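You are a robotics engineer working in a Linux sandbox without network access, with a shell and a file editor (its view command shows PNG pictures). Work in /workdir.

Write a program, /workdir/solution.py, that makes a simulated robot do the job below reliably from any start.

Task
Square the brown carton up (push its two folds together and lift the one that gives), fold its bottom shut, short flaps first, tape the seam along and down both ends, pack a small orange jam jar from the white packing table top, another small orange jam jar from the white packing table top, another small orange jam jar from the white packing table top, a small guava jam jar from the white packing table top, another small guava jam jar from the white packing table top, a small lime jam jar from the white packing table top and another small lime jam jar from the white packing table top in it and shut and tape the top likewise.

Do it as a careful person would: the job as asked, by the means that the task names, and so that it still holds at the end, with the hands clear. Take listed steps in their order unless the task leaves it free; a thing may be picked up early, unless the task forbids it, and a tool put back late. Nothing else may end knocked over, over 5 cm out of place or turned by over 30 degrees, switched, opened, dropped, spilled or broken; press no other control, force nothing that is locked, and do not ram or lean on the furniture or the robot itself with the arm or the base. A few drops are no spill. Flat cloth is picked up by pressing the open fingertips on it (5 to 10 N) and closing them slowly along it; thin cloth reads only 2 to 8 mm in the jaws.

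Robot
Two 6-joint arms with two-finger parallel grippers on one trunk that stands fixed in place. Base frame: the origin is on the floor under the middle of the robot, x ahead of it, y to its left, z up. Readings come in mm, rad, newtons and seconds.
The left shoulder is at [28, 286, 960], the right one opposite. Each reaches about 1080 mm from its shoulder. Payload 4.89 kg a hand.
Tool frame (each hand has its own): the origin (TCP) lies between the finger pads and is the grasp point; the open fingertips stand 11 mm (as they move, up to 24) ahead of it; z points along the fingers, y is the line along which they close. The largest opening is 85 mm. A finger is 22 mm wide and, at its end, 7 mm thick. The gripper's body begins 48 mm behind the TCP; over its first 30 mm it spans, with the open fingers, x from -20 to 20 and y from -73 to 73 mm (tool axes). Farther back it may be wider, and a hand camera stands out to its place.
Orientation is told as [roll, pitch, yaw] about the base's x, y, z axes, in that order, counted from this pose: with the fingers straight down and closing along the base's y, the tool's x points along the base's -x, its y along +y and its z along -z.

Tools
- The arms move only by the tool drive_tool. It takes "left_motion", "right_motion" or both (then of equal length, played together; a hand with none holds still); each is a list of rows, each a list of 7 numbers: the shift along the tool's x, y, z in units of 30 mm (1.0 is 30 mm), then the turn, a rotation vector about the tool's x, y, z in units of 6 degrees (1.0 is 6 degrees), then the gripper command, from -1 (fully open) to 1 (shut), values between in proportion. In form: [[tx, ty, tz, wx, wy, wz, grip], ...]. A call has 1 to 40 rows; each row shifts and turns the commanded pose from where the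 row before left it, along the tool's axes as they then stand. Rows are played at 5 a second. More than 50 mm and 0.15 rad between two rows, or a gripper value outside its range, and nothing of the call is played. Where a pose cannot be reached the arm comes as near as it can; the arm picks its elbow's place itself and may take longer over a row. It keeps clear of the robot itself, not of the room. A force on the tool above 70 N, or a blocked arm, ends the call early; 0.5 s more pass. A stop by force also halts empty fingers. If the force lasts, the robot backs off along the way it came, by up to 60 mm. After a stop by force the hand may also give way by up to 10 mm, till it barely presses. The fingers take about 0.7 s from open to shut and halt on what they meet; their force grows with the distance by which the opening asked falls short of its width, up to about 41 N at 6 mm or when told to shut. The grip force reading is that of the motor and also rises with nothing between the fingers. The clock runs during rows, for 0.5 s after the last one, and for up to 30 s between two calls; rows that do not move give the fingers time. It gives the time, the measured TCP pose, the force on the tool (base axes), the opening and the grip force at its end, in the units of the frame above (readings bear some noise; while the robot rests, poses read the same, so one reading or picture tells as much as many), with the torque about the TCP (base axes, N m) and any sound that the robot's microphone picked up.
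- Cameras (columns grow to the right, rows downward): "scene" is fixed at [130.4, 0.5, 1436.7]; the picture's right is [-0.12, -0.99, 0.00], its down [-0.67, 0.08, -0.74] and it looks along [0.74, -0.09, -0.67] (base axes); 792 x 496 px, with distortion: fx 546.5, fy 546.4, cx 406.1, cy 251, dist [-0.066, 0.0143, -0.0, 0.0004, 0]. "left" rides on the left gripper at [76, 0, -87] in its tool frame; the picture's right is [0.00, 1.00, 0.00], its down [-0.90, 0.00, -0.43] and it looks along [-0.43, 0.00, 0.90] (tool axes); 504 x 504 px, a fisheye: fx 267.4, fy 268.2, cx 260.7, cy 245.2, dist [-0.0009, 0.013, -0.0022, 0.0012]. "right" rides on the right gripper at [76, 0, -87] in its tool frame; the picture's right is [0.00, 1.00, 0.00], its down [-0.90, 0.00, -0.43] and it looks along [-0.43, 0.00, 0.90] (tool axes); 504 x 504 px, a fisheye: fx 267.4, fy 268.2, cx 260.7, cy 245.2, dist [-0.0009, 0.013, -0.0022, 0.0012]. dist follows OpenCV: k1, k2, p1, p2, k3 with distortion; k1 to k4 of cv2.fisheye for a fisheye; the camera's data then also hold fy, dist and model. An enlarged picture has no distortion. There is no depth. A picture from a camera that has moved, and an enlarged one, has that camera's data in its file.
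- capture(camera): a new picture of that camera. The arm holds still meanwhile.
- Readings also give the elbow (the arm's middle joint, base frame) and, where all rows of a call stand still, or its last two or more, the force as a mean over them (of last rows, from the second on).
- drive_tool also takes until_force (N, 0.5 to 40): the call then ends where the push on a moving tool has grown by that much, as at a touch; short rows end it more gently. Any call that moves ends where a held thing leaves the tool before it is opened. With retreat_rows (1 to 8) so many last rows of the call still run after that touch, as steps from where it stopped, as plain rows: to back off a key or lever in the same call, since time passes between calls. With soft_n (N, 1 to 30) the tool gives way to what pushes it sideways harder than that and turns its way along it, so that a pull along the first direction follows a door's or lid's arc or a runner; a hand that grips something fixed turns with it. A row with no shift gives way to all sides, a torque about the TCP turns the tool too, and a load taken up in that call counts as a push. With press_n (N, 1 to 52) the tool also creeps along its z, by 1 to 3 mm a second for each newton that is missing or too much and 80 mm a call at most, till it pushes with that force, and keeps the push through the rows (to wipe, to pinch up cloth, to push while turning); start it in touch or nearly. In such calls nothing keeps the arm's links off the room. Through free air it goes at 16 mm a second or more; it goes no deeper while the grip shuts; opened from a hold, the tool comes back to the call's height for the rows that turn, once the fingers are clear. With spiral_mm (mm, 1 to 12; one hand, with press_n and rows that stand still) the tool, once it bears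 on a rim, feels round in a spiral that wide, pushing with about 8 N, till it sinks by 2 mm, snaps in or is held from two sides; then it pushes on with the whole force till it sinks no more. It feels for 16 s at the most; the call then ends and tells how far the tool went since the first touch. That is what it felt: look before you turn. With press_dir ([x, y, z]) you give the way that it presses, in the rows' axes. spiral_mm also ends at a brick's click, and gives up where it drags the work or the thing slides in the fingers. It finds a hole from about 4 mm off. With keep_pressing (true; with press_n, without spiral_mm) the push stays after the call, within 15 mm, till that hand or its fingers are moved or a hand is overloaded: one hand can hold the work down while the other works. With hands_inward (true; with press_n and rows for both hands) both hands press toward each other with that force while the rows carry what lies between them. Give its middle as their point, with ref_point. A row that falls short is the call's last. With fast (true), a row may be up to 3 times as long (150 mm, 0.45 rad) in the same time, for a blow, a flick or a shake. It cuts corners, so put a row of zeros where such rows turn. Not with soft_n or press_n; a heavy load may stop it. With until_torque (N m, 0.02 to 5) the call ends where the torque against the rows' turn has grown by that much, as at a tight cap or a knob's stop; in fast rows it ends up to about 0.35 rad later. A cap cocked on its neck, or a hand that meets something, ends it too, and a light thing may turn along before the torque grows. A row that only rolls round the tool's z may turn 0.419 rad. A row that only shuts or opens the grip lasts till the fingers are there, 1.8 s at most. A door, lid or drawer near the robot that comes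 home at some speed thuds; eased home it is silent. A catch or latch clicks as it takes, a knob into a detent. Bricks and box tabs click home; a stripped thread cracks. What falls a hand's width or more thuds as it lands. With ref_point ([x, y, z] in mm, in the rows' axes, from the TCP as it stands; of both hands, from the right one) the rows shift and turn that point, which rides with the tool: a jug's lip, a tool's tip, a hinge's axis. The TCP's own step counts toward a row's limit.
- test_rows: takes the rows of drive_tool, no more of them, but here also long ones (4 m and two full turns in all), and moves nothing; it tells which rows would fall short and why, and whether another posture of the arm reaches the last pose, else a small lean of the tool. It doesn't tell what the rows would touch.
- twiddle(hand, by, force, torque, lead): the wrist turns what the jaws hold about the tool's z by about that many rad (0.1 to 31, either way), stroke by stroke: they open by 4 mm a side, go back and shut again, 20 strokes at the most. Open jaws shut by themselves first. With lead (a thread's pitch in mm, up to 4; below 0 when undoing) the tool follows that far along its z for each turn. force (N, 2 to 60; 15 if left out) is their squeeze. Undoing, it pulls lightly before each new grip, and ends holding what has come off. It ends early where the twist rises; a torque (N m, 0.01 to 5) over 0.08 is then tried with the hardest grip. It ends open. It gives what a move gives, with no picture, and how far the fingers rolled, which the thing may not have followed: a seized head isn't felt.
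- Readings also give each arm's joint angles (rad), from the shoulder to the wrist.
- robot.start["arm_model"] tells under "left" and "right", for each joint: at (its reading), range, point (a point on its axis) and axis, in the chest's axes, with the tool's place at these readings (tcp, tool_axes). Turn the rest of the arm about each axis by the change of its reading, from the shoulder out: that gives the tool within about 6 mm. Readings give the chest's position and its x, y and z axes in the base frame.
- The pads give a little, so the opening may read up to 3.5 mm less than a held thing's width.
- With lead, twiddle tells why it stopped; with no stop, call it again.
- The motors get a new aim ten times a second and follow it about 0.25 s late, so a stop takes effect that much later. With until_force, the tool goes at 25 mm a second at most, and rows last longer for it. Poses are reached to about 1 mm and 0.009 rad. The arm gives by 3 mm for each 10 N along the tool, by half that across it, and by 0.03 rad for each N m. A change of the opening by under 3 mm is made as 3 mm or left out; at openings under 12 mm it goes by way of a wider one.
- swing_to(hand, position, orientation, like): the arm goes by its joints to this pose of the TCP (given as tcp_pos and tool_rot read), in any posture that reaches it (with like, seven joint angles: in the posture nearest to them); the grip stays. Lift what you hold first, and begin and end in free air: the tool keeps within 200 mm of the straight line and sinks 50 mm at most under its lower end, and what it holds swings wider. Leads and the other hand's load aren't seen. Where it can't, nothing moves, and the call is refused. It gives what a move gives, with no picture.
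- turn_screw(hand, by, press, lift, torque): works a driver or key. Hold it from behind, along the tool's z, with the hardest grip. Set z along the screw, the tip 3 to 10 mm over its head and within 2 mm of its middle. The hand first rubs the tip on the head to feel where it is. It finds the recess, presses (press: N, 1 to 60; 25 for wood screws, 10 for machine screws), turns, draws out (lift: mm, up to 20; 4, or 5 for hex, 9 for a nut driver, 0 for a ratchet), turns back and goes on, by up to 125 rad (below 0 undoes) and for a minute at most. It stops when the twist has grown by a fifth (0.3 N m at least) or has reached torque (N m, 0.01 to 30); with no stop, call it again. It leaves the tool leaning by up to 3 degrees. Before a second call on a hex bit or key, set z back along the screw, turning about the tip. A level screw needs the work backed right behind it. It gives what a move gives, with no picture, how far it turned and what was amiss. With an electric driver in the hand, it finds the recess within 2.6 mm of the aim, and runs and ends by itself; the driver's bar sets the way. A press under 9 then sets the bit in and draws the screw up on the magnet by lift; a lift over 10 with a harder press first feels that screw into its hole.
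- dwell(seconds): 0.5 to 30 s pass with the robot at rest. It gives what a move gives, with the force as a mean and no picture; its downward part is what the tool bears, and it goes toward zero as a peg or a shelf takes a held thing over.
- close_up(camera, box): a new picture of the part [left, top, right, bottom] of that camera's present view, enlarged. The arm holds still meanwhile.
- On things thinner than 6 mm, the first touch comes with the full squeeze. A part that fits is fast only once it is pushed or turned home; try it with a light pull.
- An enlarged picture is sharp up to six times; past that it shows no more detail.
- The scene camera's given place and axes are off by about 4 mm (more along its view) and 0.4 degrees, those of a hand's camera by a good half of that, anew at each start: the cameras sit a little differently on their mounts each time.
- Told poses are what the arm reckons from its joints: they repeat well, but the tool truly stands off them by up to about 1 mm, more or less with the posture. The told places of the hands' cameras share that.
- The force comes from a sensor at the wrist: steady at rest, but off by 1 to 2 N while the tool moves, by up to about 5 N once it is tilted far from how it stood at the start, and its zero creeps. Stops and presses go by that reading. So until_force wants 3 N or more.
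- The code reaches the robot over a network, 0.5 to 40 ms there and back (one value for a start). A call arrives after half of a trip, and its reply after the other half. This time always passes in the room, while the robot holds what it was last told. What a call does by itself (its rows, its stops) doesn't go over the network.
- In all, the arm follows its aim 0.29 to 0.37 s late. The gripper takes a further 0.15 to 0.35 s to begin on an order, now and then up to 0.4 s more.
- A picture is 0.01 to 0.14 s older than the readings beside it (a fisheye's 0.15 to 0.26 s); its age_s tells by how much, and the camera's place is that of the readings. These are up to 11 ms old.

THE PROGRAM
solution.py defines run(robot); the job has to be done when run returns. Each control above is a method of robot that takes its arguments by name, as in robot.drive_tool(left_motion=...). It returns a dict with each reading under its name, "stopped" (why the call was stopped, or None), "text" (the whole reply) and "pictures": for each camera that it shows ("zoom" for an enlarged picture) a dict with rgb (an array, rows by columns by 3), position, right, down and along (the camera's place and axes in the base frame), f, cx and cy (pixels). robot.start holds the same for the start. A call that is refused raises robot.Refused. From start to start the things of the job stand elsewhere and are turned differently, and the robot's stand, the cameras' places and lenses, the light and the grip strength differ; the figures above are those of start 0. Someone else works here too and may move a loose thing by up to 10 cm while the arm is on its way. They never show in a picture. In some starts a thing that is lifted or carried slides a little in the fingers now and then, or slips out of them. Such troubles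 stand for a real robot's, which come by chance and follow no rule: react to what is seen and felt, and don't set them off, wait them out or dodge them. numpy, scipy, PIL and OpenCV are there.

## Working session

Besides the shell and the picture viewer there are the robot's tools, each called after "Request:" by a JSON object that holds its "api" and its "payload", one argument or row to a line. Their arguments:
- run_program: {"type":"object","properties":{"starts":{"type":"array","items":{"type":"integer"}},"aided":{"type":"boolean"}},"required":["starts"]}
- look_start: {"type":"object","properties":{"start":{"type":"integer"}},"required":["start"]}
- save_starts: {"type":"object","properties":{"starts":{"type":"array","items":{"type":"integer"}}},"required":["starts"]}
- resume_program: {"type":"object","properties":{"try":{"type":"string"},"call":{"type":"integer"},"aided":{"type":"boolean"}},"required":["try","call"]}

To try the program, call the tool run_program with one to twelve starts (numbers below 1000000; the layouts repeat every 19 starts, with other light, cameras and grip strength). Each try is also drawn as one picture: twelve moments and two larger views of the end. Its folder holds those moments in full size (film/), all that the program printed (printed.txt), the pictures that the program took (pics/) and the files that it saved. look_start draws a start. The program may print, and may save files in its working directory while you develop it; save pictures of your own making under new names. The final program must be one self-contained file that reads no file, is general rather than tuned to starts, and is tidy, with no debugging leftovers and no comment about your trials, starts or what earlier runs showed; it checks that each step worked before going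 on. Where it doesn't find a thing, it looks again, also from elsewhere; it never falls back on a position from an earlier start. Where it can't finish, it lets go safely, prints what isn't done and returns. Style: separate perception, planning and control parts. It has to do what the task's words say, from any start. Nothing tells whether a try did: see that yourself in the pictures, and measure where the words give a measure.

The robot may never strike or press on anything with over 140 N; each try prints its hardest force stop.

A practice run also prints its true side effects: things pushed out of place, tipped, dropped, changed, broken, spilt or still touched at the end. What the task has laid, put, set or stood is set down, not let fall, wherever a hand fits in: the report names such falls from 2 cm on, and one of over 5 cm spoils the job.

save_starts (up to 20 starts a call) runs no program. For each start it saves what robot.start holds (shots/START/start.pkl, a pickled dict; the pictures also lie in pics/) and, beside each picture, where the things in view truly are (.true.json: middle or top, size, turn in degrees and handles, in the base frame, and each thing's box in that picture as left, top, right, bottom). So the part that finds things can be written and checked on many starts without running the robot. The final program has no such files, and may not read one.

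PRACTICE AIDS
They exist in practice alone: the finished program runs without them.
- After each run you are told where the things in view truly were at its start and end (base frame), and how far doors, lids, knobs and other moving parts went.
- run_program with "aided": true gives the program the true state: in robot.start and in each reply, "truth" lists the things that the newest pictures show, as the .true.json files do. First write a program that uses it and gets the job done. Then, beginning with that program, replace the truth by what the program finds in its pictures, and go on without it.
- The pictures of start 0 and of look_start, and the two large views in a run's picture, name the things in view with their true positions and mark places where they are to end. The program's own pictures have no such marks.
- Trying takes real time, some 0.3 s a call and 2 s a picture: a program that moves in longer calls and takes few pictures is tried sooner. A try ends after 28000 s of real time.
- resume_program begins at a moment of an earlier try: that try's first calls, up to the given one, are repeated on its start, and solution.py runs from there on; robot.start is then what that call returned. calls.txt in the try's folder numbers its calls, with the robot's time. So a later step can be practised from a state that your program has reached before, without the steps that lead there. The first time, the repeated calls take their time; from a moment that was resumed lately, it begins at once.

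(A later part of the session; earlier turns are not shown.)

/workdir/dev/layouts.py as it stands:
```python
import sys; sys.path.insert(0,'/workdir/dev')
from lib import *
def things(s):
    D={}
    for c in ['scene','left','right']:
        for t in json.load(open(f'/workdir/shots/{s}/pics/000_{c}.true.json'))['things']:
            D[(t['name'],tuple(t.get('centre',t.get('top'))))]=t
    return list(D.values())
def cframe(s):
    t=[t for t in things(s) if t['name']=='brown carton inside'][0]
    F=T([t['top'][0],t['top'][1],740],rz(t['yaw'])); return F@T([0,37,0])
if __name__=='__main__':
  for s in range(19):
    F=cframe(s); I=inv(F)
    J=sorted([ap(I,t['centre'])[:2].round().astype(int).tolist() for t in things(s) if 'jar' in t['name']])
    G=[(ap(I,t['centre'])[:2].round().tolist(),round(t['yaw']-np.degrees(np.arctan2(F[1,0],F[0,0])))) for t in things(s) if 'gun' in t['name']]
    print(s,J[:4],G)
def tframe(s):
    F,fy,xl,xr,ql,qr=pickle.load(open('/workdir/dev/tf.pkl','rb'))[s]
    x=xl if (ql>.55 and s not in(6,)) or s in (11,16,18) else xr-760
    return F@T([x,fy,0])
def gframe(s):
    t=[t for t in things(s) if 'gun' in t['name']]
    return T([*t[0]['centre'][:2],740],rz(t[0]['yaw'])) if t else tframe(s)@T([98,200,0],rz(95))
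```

View /workdir/view/m.png

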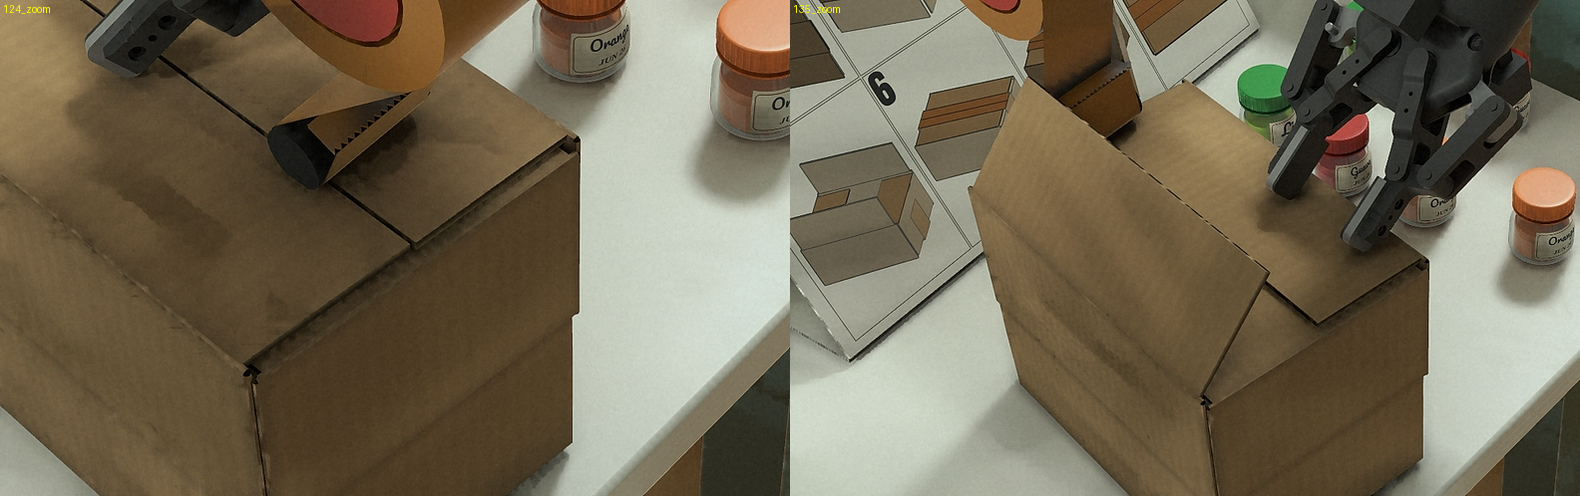

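```bash
cd /workdir; ls; ls dev runs
```

```text
dev
lg
mont.py
mz
pics
runs
shots
solution.py
start0
view
dev:
__pycache__
chk.py
kin.py
layouts.py
lib.py
rect.py
steps.py
tablefit.py
tf.pkl

runs:
002_start4
003_start4
004_start0
005_start15
006_start15
007_start15
008_start12
009_start12
010_start12
011_start12
012_start12
013_start12
014_start12
015_start12
016_start12
017_start12
018_start12
019_start12
020_start12
```

```bash
cd /workdir; cat dev/lib.py; cat dev/steps.py; cat solution.py
```

```text
import numpy as np, json, pickle, os
from scipy.spatial.transform import Rotation as Rot
R0=np.diag([-1.,1.,-1.])
A=np.array
def rx(d): return Rot.from_euler('x',d,degrees=True).as_matrix()
def ry(d): return Rot.from_euler('y',d,degrees=True).as_matrix()
def rz(d): return Rot.from_euler('z',d,degrees=True).as_matrix()
def unit(v): v=A(v,float); return v/np.linalg.norm(v)
def T(p=(0,0,0),R=np.eye(3)):
    M=np.eye(4); M[:3,:3]=R; M[:3,3]=p; return M
def inv(M): return T(-M[:3,:3].T@M[:3,3],M[:3,:3].T)
def ap(M,p): return A(p,float)@M[:3,:3].T+M[:3,3]
def tool(p,z,y=None,x=None):
    z=unit(z)
    if y is not None: y=A(y,float); y=unit(y-z*(y@z)); x=np.cross(y,z)
    else: x=A(x,float); x=unit(x-z*(x@z)); y=np.cross(z,x)
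    return T(p,np.c_[x,y,z])
def down(p,yaw): return T(p,rz(yaw)@R0)
def rv(R): return Rot.from_matrix(R).as_rotvec()
def mr(v): return Rot.from_rotvec(v).as_matrix()
def lerp(a,b,s): return T(a[:3,3]*(1-s)+b[:3,3]*s, a[:3,:3]@mr(s*rv(a[:3,:3].T@b[:3,:3])))
def grip_of(gap): return float(np.clip(1-2*gap/85.,-1,1))
H=('left','right')
np.set_printoptions(precision=1,suppress=True,linewidth=200)
_log=[None]
def print(*a,**k):
    import builtins
    if os.path.exists('.link'):
        if _log[0] is None: _log[0]=open('log.txt','w')
        builtins.print(*a,file=_log[0],flush=True)
    else: builtins.print(*a,**k)
def short(t):
    t=t or ''
    t=t.replace("; the commanded pose now lies on the row's line, as far along as the tool got",'').replace('the force on the tool changed by as much as was asked','TOUCH').replace(' (1 is at the shoulder)','').replace('out of reach, approached as far as the arm can','OOR')
    return t[:170]
class Rig:
    def __init__(s,robot,grip=None):
        s.robot=robot; s.r=robot.start; s.n=0; s.F=np.eye(4); s.verbose=True
        s.g={h:(grip_of(s.r[h+'_finger_gap']) if s.r[h+'_finger_force']<3 else 1.) for h in H}
        if grip: s.g.update(grip)
        s.truth=s.r.get('truth'); s.cmd={h:s.base_pose(h) for h in H}; s.hist={}; s.mem={}
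    def keep(s):
        s.hist[s.n]=({h:s.cmd[h].copy() for h in H},dict(s.g),s.F.copy(),dict(s.mem))
        pickle.dump(s.hist,open('state.pkl','wb'))
    def resume(s,run,n):
        import glob
        s.hist={k:v for k,v in pickle.load(open(glob.glob(f'/workdir/runs/{run:03d}_*')[0]+'/state.pkl','rb')).items() if k<=n}
        s.cmd,s.g,s.F,s.mem=s.hist[max(s.hist)]; s.cmd=dict(s.cmd); s.g=dict(s.g); s.mem=dict(s.mem); s.n=n
    def aim(s,h): return inv(s.F)@s.cmd[h]
    def sync(s,h): s.cmd[h]=s.base_pose(h)
    def by(s,h,d): M=s.aim(h); M[:3,3]+=d; return M
    def call(s,name,**k):
        r=getattr(s.robot,name)(**k); s.n+=1
        if 'left_tcp_pos' in r: s.r=r
        if 'truth' in r: s.truth=r['truth']
        return r
    def base_pose(s,h): return T(s.r[h+'_tcp_pos'],Rot.from_euler('xyz',s.r[h+'_tool_rot']).as_matrix()@R0)
    def pose(s,h): return inv(s.F)@s.base_pose(h)
    def pos(s,h): return s.pose(h)[:3,3]
    def force(s,h): return s.F[:3,:3].T@A(s.r[h+'_contact_force'])
    def q(s,h): return A(s.r[h+'_joint angles'])
    def say(s,tag=''):
        print(f"[{s.n}] t={s.r['time']:.0f} {tag}",*[f"{h[0].upper()} p{s.pos(h)} f{s.force(h)} g{s.r[h+'_finger_gap']:.1f}/{s.r[h+'_finger_force']:.0f}" for h in H],*[short(l) for l in s.r['text'].split('\n') if not any(l.startswith(k) for k in ('time','chest','left_','right_','left joints','right joints'))],flush=True)
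    def go(s,left=None,right=None,v=150,w=40,gl=None,gr=None,tag='',hold=0,**kw):
        """left/right: pose or list of poses (equal count) in frame F; v mm/s, w deg/s"""
        P={}
        for h,x in (('left',left),('right',right)):
            if x is not None: P[h]=[s.aim(h)]+([x] if np.ndim(x)==2 else list(x))
        for h,g in (('left',gl),('right',gr)):
            if g is not None: s.g[h]=grip_of(g)
        n=max(len(p) for p in P.values())
        for h in P: P[h]+= [P[h][-1]]*(n-len(P[h]))
        seq={h:[P[h][0]] for h in P}
        for i in range(n-1):
            k=1
            for h in P:
                a,b=P[h][i:i+2]
                k=max(k,np.linalg.norm(a[:3,3]-b[:3,3])/min(v/5,48),np.linalg.norm(rv(a[:3,:3].T@b[:3,:3]))/min(np.radians(w)/5,.145))
            k=int(np.ceil(k-1e-6))
            for h in P: seq[h]+=[lerp(P[h][i],P[h][i+1],(j+1)/k) for j in range(k)]
        for h in P: seq[h]+=[seq[h][-1]]*hold
        N=len(seq[h])-1
        for i0 in range(0,N,40):
            a={}
            for h in P:
                rows=[]
                for i in range(i0,min(N,i0+40)):
                    D=inv(seq[h][i])@seq[h][i+1]
                    rows.append([*map(float,D[:3,3]/30),*map(float,np.degrees(rv(D[:3,:3]))/6),s.g[h]])
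                a[h+'_motion']=rows
            r=s.call('drive_tool',**a,**kw)
            for h in P:
                s.cmd[h]=s.F@seq[h][min(N,i0+40)]
                if r['stopped']:
                    m=s.pose(h); c=[lerp(seq[h][i],seq[h][i+1],f) for i in range(i0,min(N,i0+40)) for f in np.linspace(0,1,21)]
                    s.cmd[h]=s.F@min(c,key=lambda M:np.linalg.norm(M[:3,3]-m[:3,3])+60*np.linalg.norm(M[:3,:3]-m[:3,:3]))
                if 'press_n' in kw or 'soft_n' in kw: s.sync(h)
            if r['stopped']:
                for h in H:
                    if h not in P: s.sync(h)
            s.keep()
            if r['stopped']: break
        if s.verbose: s.say(tag)
        return r
    def grip(s,left=None,right=None,rows=1,tag='grip'):
        a={}
        for h,g in (('left',left),('right',right)):
            if g is not None: s.g[h]=grip_of(g); a[h+'_motion']=[[0,0,0,0,0,0,s.g[h]]]*rows
        r=s.call('drive_tool',**a); s.keep()
        if s.verbose: s.say(tag)
        return r
    def swing(s,h,M,like=None):
        B=s.F@M; k={} if like is None else {'like':[float(x) for x in like]}
        r=s.call('swing_to',hand=h,position=B[:3,3].tolist(),orientation=Rot.from_matrix(B[:3,:3]@R0).as_euler('xyz').tolist(),**k)
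        s.cmd[h]=B; s.keep()
        if s.verbose: s.say('swing')
        return r
    def shot(s,cam): return s.call('capture',camera=cam)['pictures'][cam]
    def camera(s,cam):
        if cam=='scene': return s.scene
        B=s.base_pose(cam); d=dict(s.hand_cam[cam]); R=B[:3,:3]
        d.update(position=ap(B,[76,0,-87]),right=R@A([0,1,0]),down=R@A([-.9035,0,-.4286]),along=R@A([-.4286,0,.9035])); return d
    def zoom(s,cam,p,rad):
        c=s.camera(cam); pb=ap(s.F,p); uv=project(c,pb); d=np.linalg.norm(pb-c['position']); k=rad*c['f']/d
        W,Hh=(792,496) if cam=='scene' else (504,504)
        kx=k*W/Hh
        box=[int(max(0,uv[0]-kx)),int(max(0,uv[1]-k)),int(min(W,uv[0]+kx)),int(min(Hh,uv[1]+k))]
        try: return s.call('close_up',camera=cam,box=box)['pictures']['zoom']
        except s.robot.Refused as e: print('refused zoom',box,e)
    def setup(s,start):
        d=pickle.load(open(f'/workdir/shots/{start}/start.pkl','rb'))
        s.scene=d['pictures']['scene']; s.hand_cam=d['pictures']; s.model=d['arm_model']
        s.t0=[t for c in ('scene','left','right') for t in json.load(open(f'/workdir/shots/{start}/pics/000_{c}.true.json'))['things']]
    def show(s,*keys):
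        for t in s.truth or []:
            if any(k in t['name'] for k in keys):
                o=t['name'].replace('brown carton','C')
                for k in ('centre','top','pivot'):
                    if k in t: o+=f" {k[0]}{ap(inv(s.F),t[k])}"
                if 'axis' in t: o+=f" ax{np.round(100*s.F[:3,:3].T@A(t['axis']))}"
                if 'yaw' in t: o+=f" yaw{t['yaw']-np.degrees(np.arctan2(s.F[1,0],s.F[0,0])):.0f}"
                for k in ('size','tilt','now','foot_top_z'):
                    if k in t: o+=f" {k}={t[k]}"
                for k in t:
                    if k not in ('name','centre','top','pivot','axis','yaw','size','tilt','now','foot_top_z','handles','moves','shut_open','box'): o+=f" {k}={t[k]}"
                print('     ',o)
    def end(s): s.call('close_up',camera='left',box=[240,470,270,500])
    def body(s,name='brown carton'):
        for t in s.truth:
            if t['name']==name: return f"c{ap(inv(s.F),t['centre'])} yaw{t['yaw']-np.degrees(np.arctan2(s.F[1,0],s.F[0,0])):.0f} tilt{t['tilt']}"
    def angles(s):
        print('      ',s.body(),' '.join(f"{''.join(w[0] for w in t['name'].split()[2:])}={t['now']:.1f}" for t in sorted(s.truth or [],key=lambda t:t['name'].split()[-2:]+t['name'].split()) if 'now' in t))
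def project(c,P):
    d=A(P,float)-A(c['position']); x,y,z=d@A(c['right']),d@A(c['down']),d@A(c['along'])
    m=c.get('model'); k=c.get('dist')
    if m=='fisheye':
        r=np.hypot(x,y)+1e-9; t=np.arctan2(r,z); td=t*(1+k[0]*t**2+k[1]*t**4+k[2]*t**6+k[3]*t**8); a,b=x/r*td,y/r*td
    else:
        a,b=x/z,y/z
        if m:
            r2=a*a+b*b; g=1+k[0]*r2+k[1]*r2**2+k[4]*r2**3
            a,b=a*g+2*k[2]*a*b+k[3]*(r2+2*a*a),b*g+k[2]*(r2+2*b*b)+2*k[3]*a*b
    return np.stack([c['cx']+c['f']*a,c['cy']+c.get('fy',c['f'])*b],-1)
def ray(c,uv):
    uv=A(uv,float); a=(uv[...,0]-c['cx'])/c['f']; b=(uv[...,1]-c['cy'])/c.get('fy',c['f']); m=c.get('model'); k=c.get('dist')
    if m=='fisheye':
        td=np.hypot(a,b)+1e-9; t=td.copy()
        for _ in range(8): t=td/(1+k[0]*t**2+k[1]*t**4+k[2]*t**6+k[3]*t**8)
        x,y,z=a/td*np.sin(t),b/td*np.sin(t),np.cos(t)
    else:
        x,y=a,b
        if m:
            for _ in range(8):
                r2=x*x+y*y; g=1+k[0]*r2+k[1]*r2**2+k[4]*r2**3
                x,y=(a-2*k[2]*x*y-k[3]*(r2+2*x*x))/g,(b-k[2]*(r2+2*y*y)-2*k[3]*x*y)/g
        z=np.ones_like(x)
    d=x[...,None]*A(c['right'])+y[...,None]*A(c['down'])+z[...,None]*A(c['along'])
    return d/np.linalg.norm(d,axis=-1,keepdims=True)
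def on_z(c,uv,z):
    d=ray(c,uv); p=A(c['position']); return p+d*((z-p[2])/d[...,2])[...,None]
def load(f):
    from PIL import Image
    c=json.load(open(f[:-4]+'.json')); c['rgb']=A(Image.open(f).convert('RGB')); return c
def look_from(cam_pos,target,up_hint):
    """tool pose whose camera stands at cam_pos and looks at target; up_hint = picture's up"""
    al=unit(A(target,float)-A(cam_pos,float)); dn=-A(up_hint,float); dn=unit(dn-al*(dn@al)); rt=np.cross(dn,al)
    C=np.c_[[0,1,0],[-.9035,0,-.4286],[-.4286,0,.9035]]
    R=np.c_[rt,dn,al]@C.T; R=Rot.from_matrix(R).as_matrix()
    return T(A(cam_pos,float)-R@A([76,0,-87]),R)
ROLLER=A([141.5,-50.5,29])
def gunpose(c,heading,theta):
    """gun frame with roller centre at c, travelling along heading (deg), nose theta deg ahead of straight down"""
    R=rz(heading)@ry(-theta)@np.c_[[0,0,-1],[-1,0,0],[0,1,0]]
    return T(A(c,float)-R@ROLLER,R)
from lib import *
from layouts import *
from kin import *
def tipoff(gap): return float(np.interp(gap,[0,30,45,60,85],[24,23.7,22.3,19,11]))
def drag(g,C,goal):
    """C, goal: flat carton frames in table frame"""
    P=lambda F,z:(F@down([-50,0,z+9+19],0),F@down([170,0,z+12+19],0))
    l,r=P(C,120); g.go(left=l,right=r,gl=60,gr=60,v=200)
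    l,r=P(C,8); g.go(left=l,right=r)
    l,r=P(C,-3); g.go(left=l,right=r,v=25,hold=1,tag='press')
    l,r=P(goal,-3); g.go(left=l,right=r,v=60,w=15,tag='dragged')
    l,r=P(goal,60); g.go(left=l,right=r)
def fold_hands(C,th,sig,bx,pre=0):
    """fingertip edges on the end walls; th corner angle, sig slope of the front wall, bx x of lower right hinge"""
    a=np.radians(th-sig); s=np.radians(sig); w=A([np.cos(a),0,np.sin(a)]); n=A([-np.sin(a),0,np.cos(a)])
    B=A([bx,0,3.5+np.interp(sig,[0,10],[0,3])]); L=B+210*A([-np.cos(s),0,np.sin(s)]); Rf=B+140*w
    t=np.interp(th,[35,95],[0,30])
    cl=L+3.5*n+np.interp(th,[35,95],[0,10])*w; cl[2]=max(cl[2]-np.interp(th,[35,60],[5.5,0]),1.5+22*np.sin(np.radians(t)))
    cr=Rf-3.5*n; cr[2]=max(1.5,cr[2]-np.interp(th,[2,15,60],[6,6,16])); cr[0]-=pre
    if th-sig>90: cr[0]+=16*np.tan(a-np.pi/2)
    return C@T(cl,ry(-t))@T([-11,0,23.7],R0), C@T(cr)@T([11,0,23.7],R0@rz(g_right_yaw))
g_right_yaw=0
def square(g,C,over=137,shift=90):
    l,r=fold_hands(C,2,0,105); sl,sr=C@T([-7,0,0])@inv(C)@l,C@T([7,0,0])@inv(C)@r
    up=T([0,0,70]); g.go(left=up@sl,right=up@sr,gl=30,gr=30); g.go(left=sl,right=sr,v=80)
    g.go(left=l,v=20); g.go(right=C@T([-15,0,0])@inv(C)@r,until_force=6,v=10,tag='touch')
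    d=(inv(C)@r)[0,3]-(inv(C)@g.aim('right'))[0,3]; print('slack',d)
    g.go(right=fold_hands(C,2,0,105,d+25)[1],v=25,tag='pushed'); g.zoom('scene',ap(C,[70,0,40]),200); g.angles()
    def path(pts):
        P=[fold_hands(C,th,sg,105+np.interp(th,[25,80],[0,shift]),np.interp(th,[2,8,16,30,50],[d+25,d+22,d+8,d,0])) for th,sg in pts]
        g.go(left=[p[0] for p in P],right=[p[1] for p in P],v=60,hold=2,tag=str(pts[-1])); g.angles()
    path([(t,0) for t in (5,8,12,16)]); path([(t,0) for t in (20,25,30,35,40)]); path([(t,0) for t in range(45,70,5)]); path([(t,0) for t in range(70,96,5)])
    path([(95+s,s) for s in np.linspace(0,over-95,4)[1:]/2]); path([(95+s,s) for s in np.linspace((over-95)/2,over-95,4)[1:]]); g.zoom('scene',ap(C,[70,0,80]),200)
    path([(95+s,s) for s in np.linspace(over-95,0,8)[1:]])
    g.go(left=g.by('left',C[:3,:3]@[-20,0,10]),right=g.by('right',C[:3,:3]@[40,0,0]),v=40); g.angles()
def turn_path(K0,K1,n=9,half=(108.5,113.5,73.5),clear=10):
    """carton centre frames from K0 to K1, kept clear of the table"""
    P=[]
    for s in np.linspace(0,1,n+1):
        K=lerp(K0,K1,s); K[2,3]=np.abs(K[2,:3])@A(half)+clear; P.append(K)
    return P
def stand_up(g,K0,K1,cam=1):
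    """K: carton centre frame, x along long wall, y toward top flaps, z from front to back wall"""
    z=A([0,np.sin(np.radians(55)),-np.cos(np.radians(55))])
    G=tool([-106.75,-92,-15],z,y=[cam,0,0])
    g.go(left=K0@G@T([0,0,-120]),gl=50,v=200,w=60); g.go(left=K0@G,v=80)
    g.grip(left=0)
    g.go(left=[K@G for K in turn_path(K0,K1)],v=100,w=35,tag='turned')
    g.go(left=K1@G,v=20,tag='down'); g.grip(left=40)
    g.go(left=K1@G@T([0,0,-80]))
def pivots(g):
    return {''.join(w[0] for w in t['name'].split()[2:]):(ap(inv(g.F),t['pivot']),g.F[:3,:3].T@A(t['axis'])) for t in g.truth if 'pivot' in t}
def flap_tool(Hf,th,r,tau,off=0,y=0,w=11,tip=24,spin=0):
    """Hf: hinge frame (x inward, z up). Fingertip corner on the flap's outer face at radius r"""
    a=np.radians(th); b=np.radians(tau); d=A([np.sin(a),0,np.cos(a)]); n=A([-np.cos(a),0,np.sin(a)]); m=A([np.cos(b),0,np.sin(b)])
    P=r*d+(1.75+off+w*abs(n@m))*n+A([0,y,0])
    return Hf@T(P,ry(-tau))@T([0,0,tip],R0@rz(spin))
def hinges(g):
    """hinge frames (x inward, z up) of the four upper flaps from truth, keys l r f b"""
    P=pivots(g); up=[k for k in P if len(k)==3]; zt=max(P[k][0][2] for k in up); out={}
    up=[k for k in up if P[k][0][2]>zt-20]; c=np.mean([P[k][0] for k in up],0)
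    for k in up:
        p,a=P[k]; x=np.cross(a,[0,0,1]); x=unit(x*np.sign(x@(c-p))); out[k[0]]=T(p,np.c_[x,np.cross([0,0,1],x),[0,0,1]])
    return out
def frame_from_truth(g):
    Hs=hinges(g); L=[Hs[k] for k in 'fb' if k in Hs]
    t=[t for t in g.truth if t['name']=='brown carton inside'][0]; c=ap(inv(g.F),t['top']); yaw=t['yaw']-np.degrees(np.arctan2(g.F[1,0],g.F[0,0]))
    if len(L)==2: c=(L[0][:3,3]+L[1][:3,3])/2
    return T([c[0],c[1],L[0][2,3]-4],rz(yaw%180))
def hinge(K,side):
    yaw,d,z={'near':(0,106.75,0),'far':(180,106.75,0),'right':(90,71.75,4),'left':(-90,71.75,4)}[side]
    return K@T([0,0,z],rz(yaw))@T([-d,0,0])
def open_tool(Hf,th,r,tau,off=0,y=0,spin=90):
    M=flap_tool(Hf,th,r,tau,off,y,w=3.5,tip=11,spin=spin); M[:3,3]+=46*Hf[:3,:3]@A([np.cos(np.radians(tau)),0,np.sin(np.radians(tau))]); return M
def close_paths(K):
    N,Fa,Rr,Lf=[hinge(K,s) for s in('near','far','right','left')]; I=np.interp
    a=lambda th,tau,off=0:open_tool(N,th,I(th,[50,90],[55,60.5]),tau,off,-20,-90)
    b=lambda th,off=0:flap_tool(Fa,th,I(th,[40,90],[53,47]),I(th,[0,90],[15,40]),off)
    bl=lambda th,off=0:flap_tool(Lf,th,I(th,[40,90],[58,48]),I(th,[0,90],[15,42]),off,-50)
    ar=lambda th,off=0:open_tool(Rr,th,I(th,[20,90],[55,26]),I(th,[0,90],[10,0]),off,-55,90)
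    return a,b,bl,ar
def close_flaps(g,K,look):
    a,b,bl,ar=close_paths(K); up=T([0,0,70])
    g.go(left=up@b(0,25),right=up@a(0,25,25),gl=0,gr=85,v=200,w=60)
    g.go(left=b(0,25),right=a(0,25,25)); 
    th=range(0,51,10); g.go(left=[b(t) for t in th],right=[a(t,25) for t in th],v=50,hold=1); look()
    th=range(60,101,10); g.go(left=[b(t) for t in th],right=[a(t,25) for t in th],v=50,hold=1); look()
    g.go(right=[a(97,t) for t in (15,7,0)],v=50,hold=1,tag='bridged')
    g.go(left=[b(70),T([0,0,100])@b(70)],v=100); look()
    g.go(left=[up@bl(0,25),bl(0,25)],v=200,w=60)
    g.go(left=[bl(t) for t in range(0,51,10)],v=50,hold=1); look()
    g.go(left=[bl(t) for t in range(60,91,10)]+[bl(90,-2)],v=50,hold=1); look()
    g.go(right=[g.by('right',[0,0,110]),up@ar(0,25),ar(0,25)],v=200,w=60); g.angles()
    g.go(right=[ar(t) for t in range(0,51,10)],v=50,hold=1); look()
    g.go(right=[ar(t) for t in range(60,91,10)]+[ar(90,-3)],v=50,hold=1); look()
    g.go(left=g.by('left',[-60,0,100])); look()
GR=T([-45,-15,33],ry(-20)@R0@rz(180))
def two_tips(K,P1,P2,lean):
    """fingertips' lower corners at P1,P2 (K frame); tool leans to the right of P1->P2, camera on that side"""
    P1,P2=A(P1,float),A(P2,float); d=unit(P2-P1); gap=np.linalg.norm(P2-P1)-7
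    side=unit(np.cross(d,[0,0,1])); upv=np.cross(side,d); a=np.radians(lean)
    z=-(np.cos(a)*upv+np.sin(a)*side); x=np.cos(a)*side-np.sin(a)*upv
    return K@tool((P1+P2)/2-11*x-tipoff(gap)*z,z,x=x),gap
def gun_from_truth(g):
    t=[t for t in g.truth if 'gun' in t['name']][0]; return inv(g.F)@T([*t['centre'][:2],740],rz(t['yaw']))
import sys,time; sys.path.insert(0,'/workdir/dev')
from steps import *
def run(robot):
    g=Rig(robot); g.setup(12); g.resume(18,77); K=g.mem['K']
    hand=lambda x,z,th: K@gunpose([x,0,z],0,th)@GR
    def near(x=-110,z=-20,r=80): g.zoom('scene',ap(K,[x,0,z]),r)
    def gun(x,z,th):
        t=[t for t in g.truth if 'gun' in t['name']]
        if t: print('   gun true',ap(inv(K)@inv(g.F),t[0]['centre']),'nominal',gunpose([x,0,z],0,th)[:3,3],t[0]['foot_top_z'])
    g.go(left=hand(-130,-50,20)); g.go(left=hand(-114,-50,20),v=20,hold=2)
    for z in (-40,-30,-20,-10,0,8):
        g.go(left=hand(-114,z,20),v=25,hold=1,tag=f'z{z}')
    for a in (30,60,90):
        g.go(left=[hand(-105-10*np.cos(np.radians(b)),8.75+11*np.sin(np.radians(b)),20-b*35/90) for b in (a-15,a)],v=20,hold=1)
    for x in (-90,-70,-50): g.go(left=hand(x,19,-15),v=25,hold=1)
    near(-90,0); g.angles(); gun(-50,19,-15)
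    g.go(right=g.by('right',[20,0,30]),v=50); g.angles()
    hold=lambda z:two_tips(K,[-78,-56,5.75+z],[-22,-56,5.75+z],50)[0]
    g.go(right=[T([60,0,0])@hold(30),hold(30)]); g.go(right=hold(-5),v=30,hold=2); g.angles()
    for x in (-20,10,40,70,100): g.go(left=hand(x,19,np.interp(x,[-50,100],[-15,-45])),v=30,hold=1)
    near(0,0,130); g.angles(); gun(100,19,-45)
    g.end()
```

```bash
cd /workdir; cat runs/018_start12/log.txt | cut -c1-330 | tail -50; ls runs/018_start12 runs/018_start12/pics; cat runs/018_start12/calls.txt | tail -25 | cut -c1-200
```

```text
[70] t=120  L p[ 96.2 150.5 221.1] f[ 1.1 -0.4  0. ] g55.2/0 R p[367.1 179.3 181.1] f[-1.1  3.  12.7] g50.4/1
[71] t=123  L p[116.4 113.7 145.7] f[0.4 1.2 0.8] g55.2/0 R p[367.2 179.3 180.9] f[-0.3  2.8 12.6] g50.4/1
[72] t=124  L p[112.7 155.   33.5] f[0.4 0.8 1.4] g55.2/0 R p[367.2 179.2 180.9] f[-1.3  2.7 12.9] g50.4/1
[73] t=126 grip L p[112.8 154.8  34. ] f[1.1 1.4 0.7] g22.1/40 R p[367.2 179.2 180.9] f[-0.1  2.7 12.5] g50.4/1
[74] t=128  L p[112.4 154.8 183.3] f[ 0.8  1.1 -3.6] g22.1/40 R p[367.2 179.3 180.9] f[-0.4  3.  12.5] g50.4/1
[75] t=132  L p[ 197.3 -154.2  331.7] f[-0.6  0.6 -8.8] g22.1/40 R p[367.2 179.3 180.9] f[-0.1  2.5 12.3] g50.4/1
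[76] t=134  L p[ 328.  -113.5  271.6] f[-0.8 -0.1 -8.9] g22.1/40 R p[367.3 179.2 180.9] f[-0.6  2.8 12.5] g50.4/0
       c[427.2 125.4 114. ] yaw85 tilt90 bw=90.5 bbf=90.3 fbf=90.3 lbf=90.0 rbf=90.0 rw=89.5
[79] t=138 touch L p[331.  -78.6 272.5] f[-0.4 -0.3 -8.2] g22.1/40 R p[367.3 179.4 183.7] f[0.4 1.7 6. ] g50.4/1 stopped in row 14 (left hand): TOUCH
x -115.00000000000018
[80] t=139  L p[330.8 -78.4 272.5] f[-0.6 -2.1 -8.1] g22.1/40 R p[367.3 179.7 183.8] f[-0.1  1.6  6.3] g50.4/1
[82] t=141  L p[330.5 -78.2 292.3] f[-1.3 -2.7 -8.9] g22.1/40 R p[367.3 179.8 183.8] f[0.1 2.3 6.2] g50.4/1
[83] t=142  L p[330.6 -78.1 315.6] f[-1.1 -2.8 -8.9] g22.1/40 R p[367.3 179.9 183.8] f[0.8 2.3 6.6] g50.4/1
       c[427.2 126.8 114. ] yaw85 tilt90 bw=90.5 bbf=87.7 fbf=87.3 lbf=89.5 rbf=89.5 ftf=0.5
[85] t=145  L p[332.7 -57.7 334.6] f[-1.  -2.8 -7.7] g22.1/39 R p[367.3 179.9 183.9] f[0.5 2.8 6.5] g50.4/1 heard: rip
[86] t=147  L p[334.1 -34.4 345.3] f[-0.6 -4.1 -5.6] g22.1/40 R p[367.3 179.9 183.9] f[0.1 3.  6.4] g50.4/1 heard: rip
[87] t=150  L p[336.6  -9.8 352. ] f[-0.8 -4.4 -5.1] g22.1/40 R p[367.3 179.9 183.9] f[0.3 3.  6. ] g50.4/1
[88] t=152  L p[338.6  14.6 353.7] f[-0.9 -8.8 -0.4] g23.2/40 R p[367.  180.4 184.1] f[-0.1  4.9  6.2] g50.4/1
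[89] t=154  L p[341.5  44.1 353.7] f[ -1.3 -10.2   1.1] g24.0/40 R p[367.  180.4 184.3] f[-0.7  4.8  6.4] g50.9/1
       c[430.  159.4 114. ] yaw85 tilt90 bw=90.1 bbf=87.1 fbf=87.0 lbf=89.5 rbf=89.5 lw=90.0
      red tape gun c[345.2  20.8 311. ] yaw-92 size=[307.0, 125.0, 58.0] tilt=90 foot_top_z=[890.0, 1211.0]
runs/018_start12:
calls.txt
film
film.png
log.txt
pics
printed.txt
solution.py
state.pkl

runs/018_start12/pics:
103_zoom.json
103_zoom.png
104_zoom.json
104_zoom.png
107_zoom.json
107_zoom.png
111_zoom.json
111_zoom.png
118_zoom.json
118_zoom.png
119_zoom.json
119_zoom.png
67 116.9 s drive_tool
68 116.9 s close_up
69 118.9 s drive_tool
70 120.1 s drive_tool
71 123.1 s drive_tool
72 124.5 s drive_tool
73 126.2 s drive_tool
74 128.4 s drive_tool
75 132.0 s drive_tool
76 134.0 s drive_tool
77 134.0 s close_up
78 134.1 s close_up
79 137.6 s drive_tool
80 138.9 s drive_tool
81 138.9 s close_up
82 140.6 s drive_tool
83 142.4 s drive_tool
84 142.4 s close_up
85 144.8 s drive_tool
86 147.3 s drive_tool
87 149.7 s drive_tool
88 151.8 s drive_tool
89 153.8 s drive_tool
90 153.8 s close_up
91 153.8 s close_up
```

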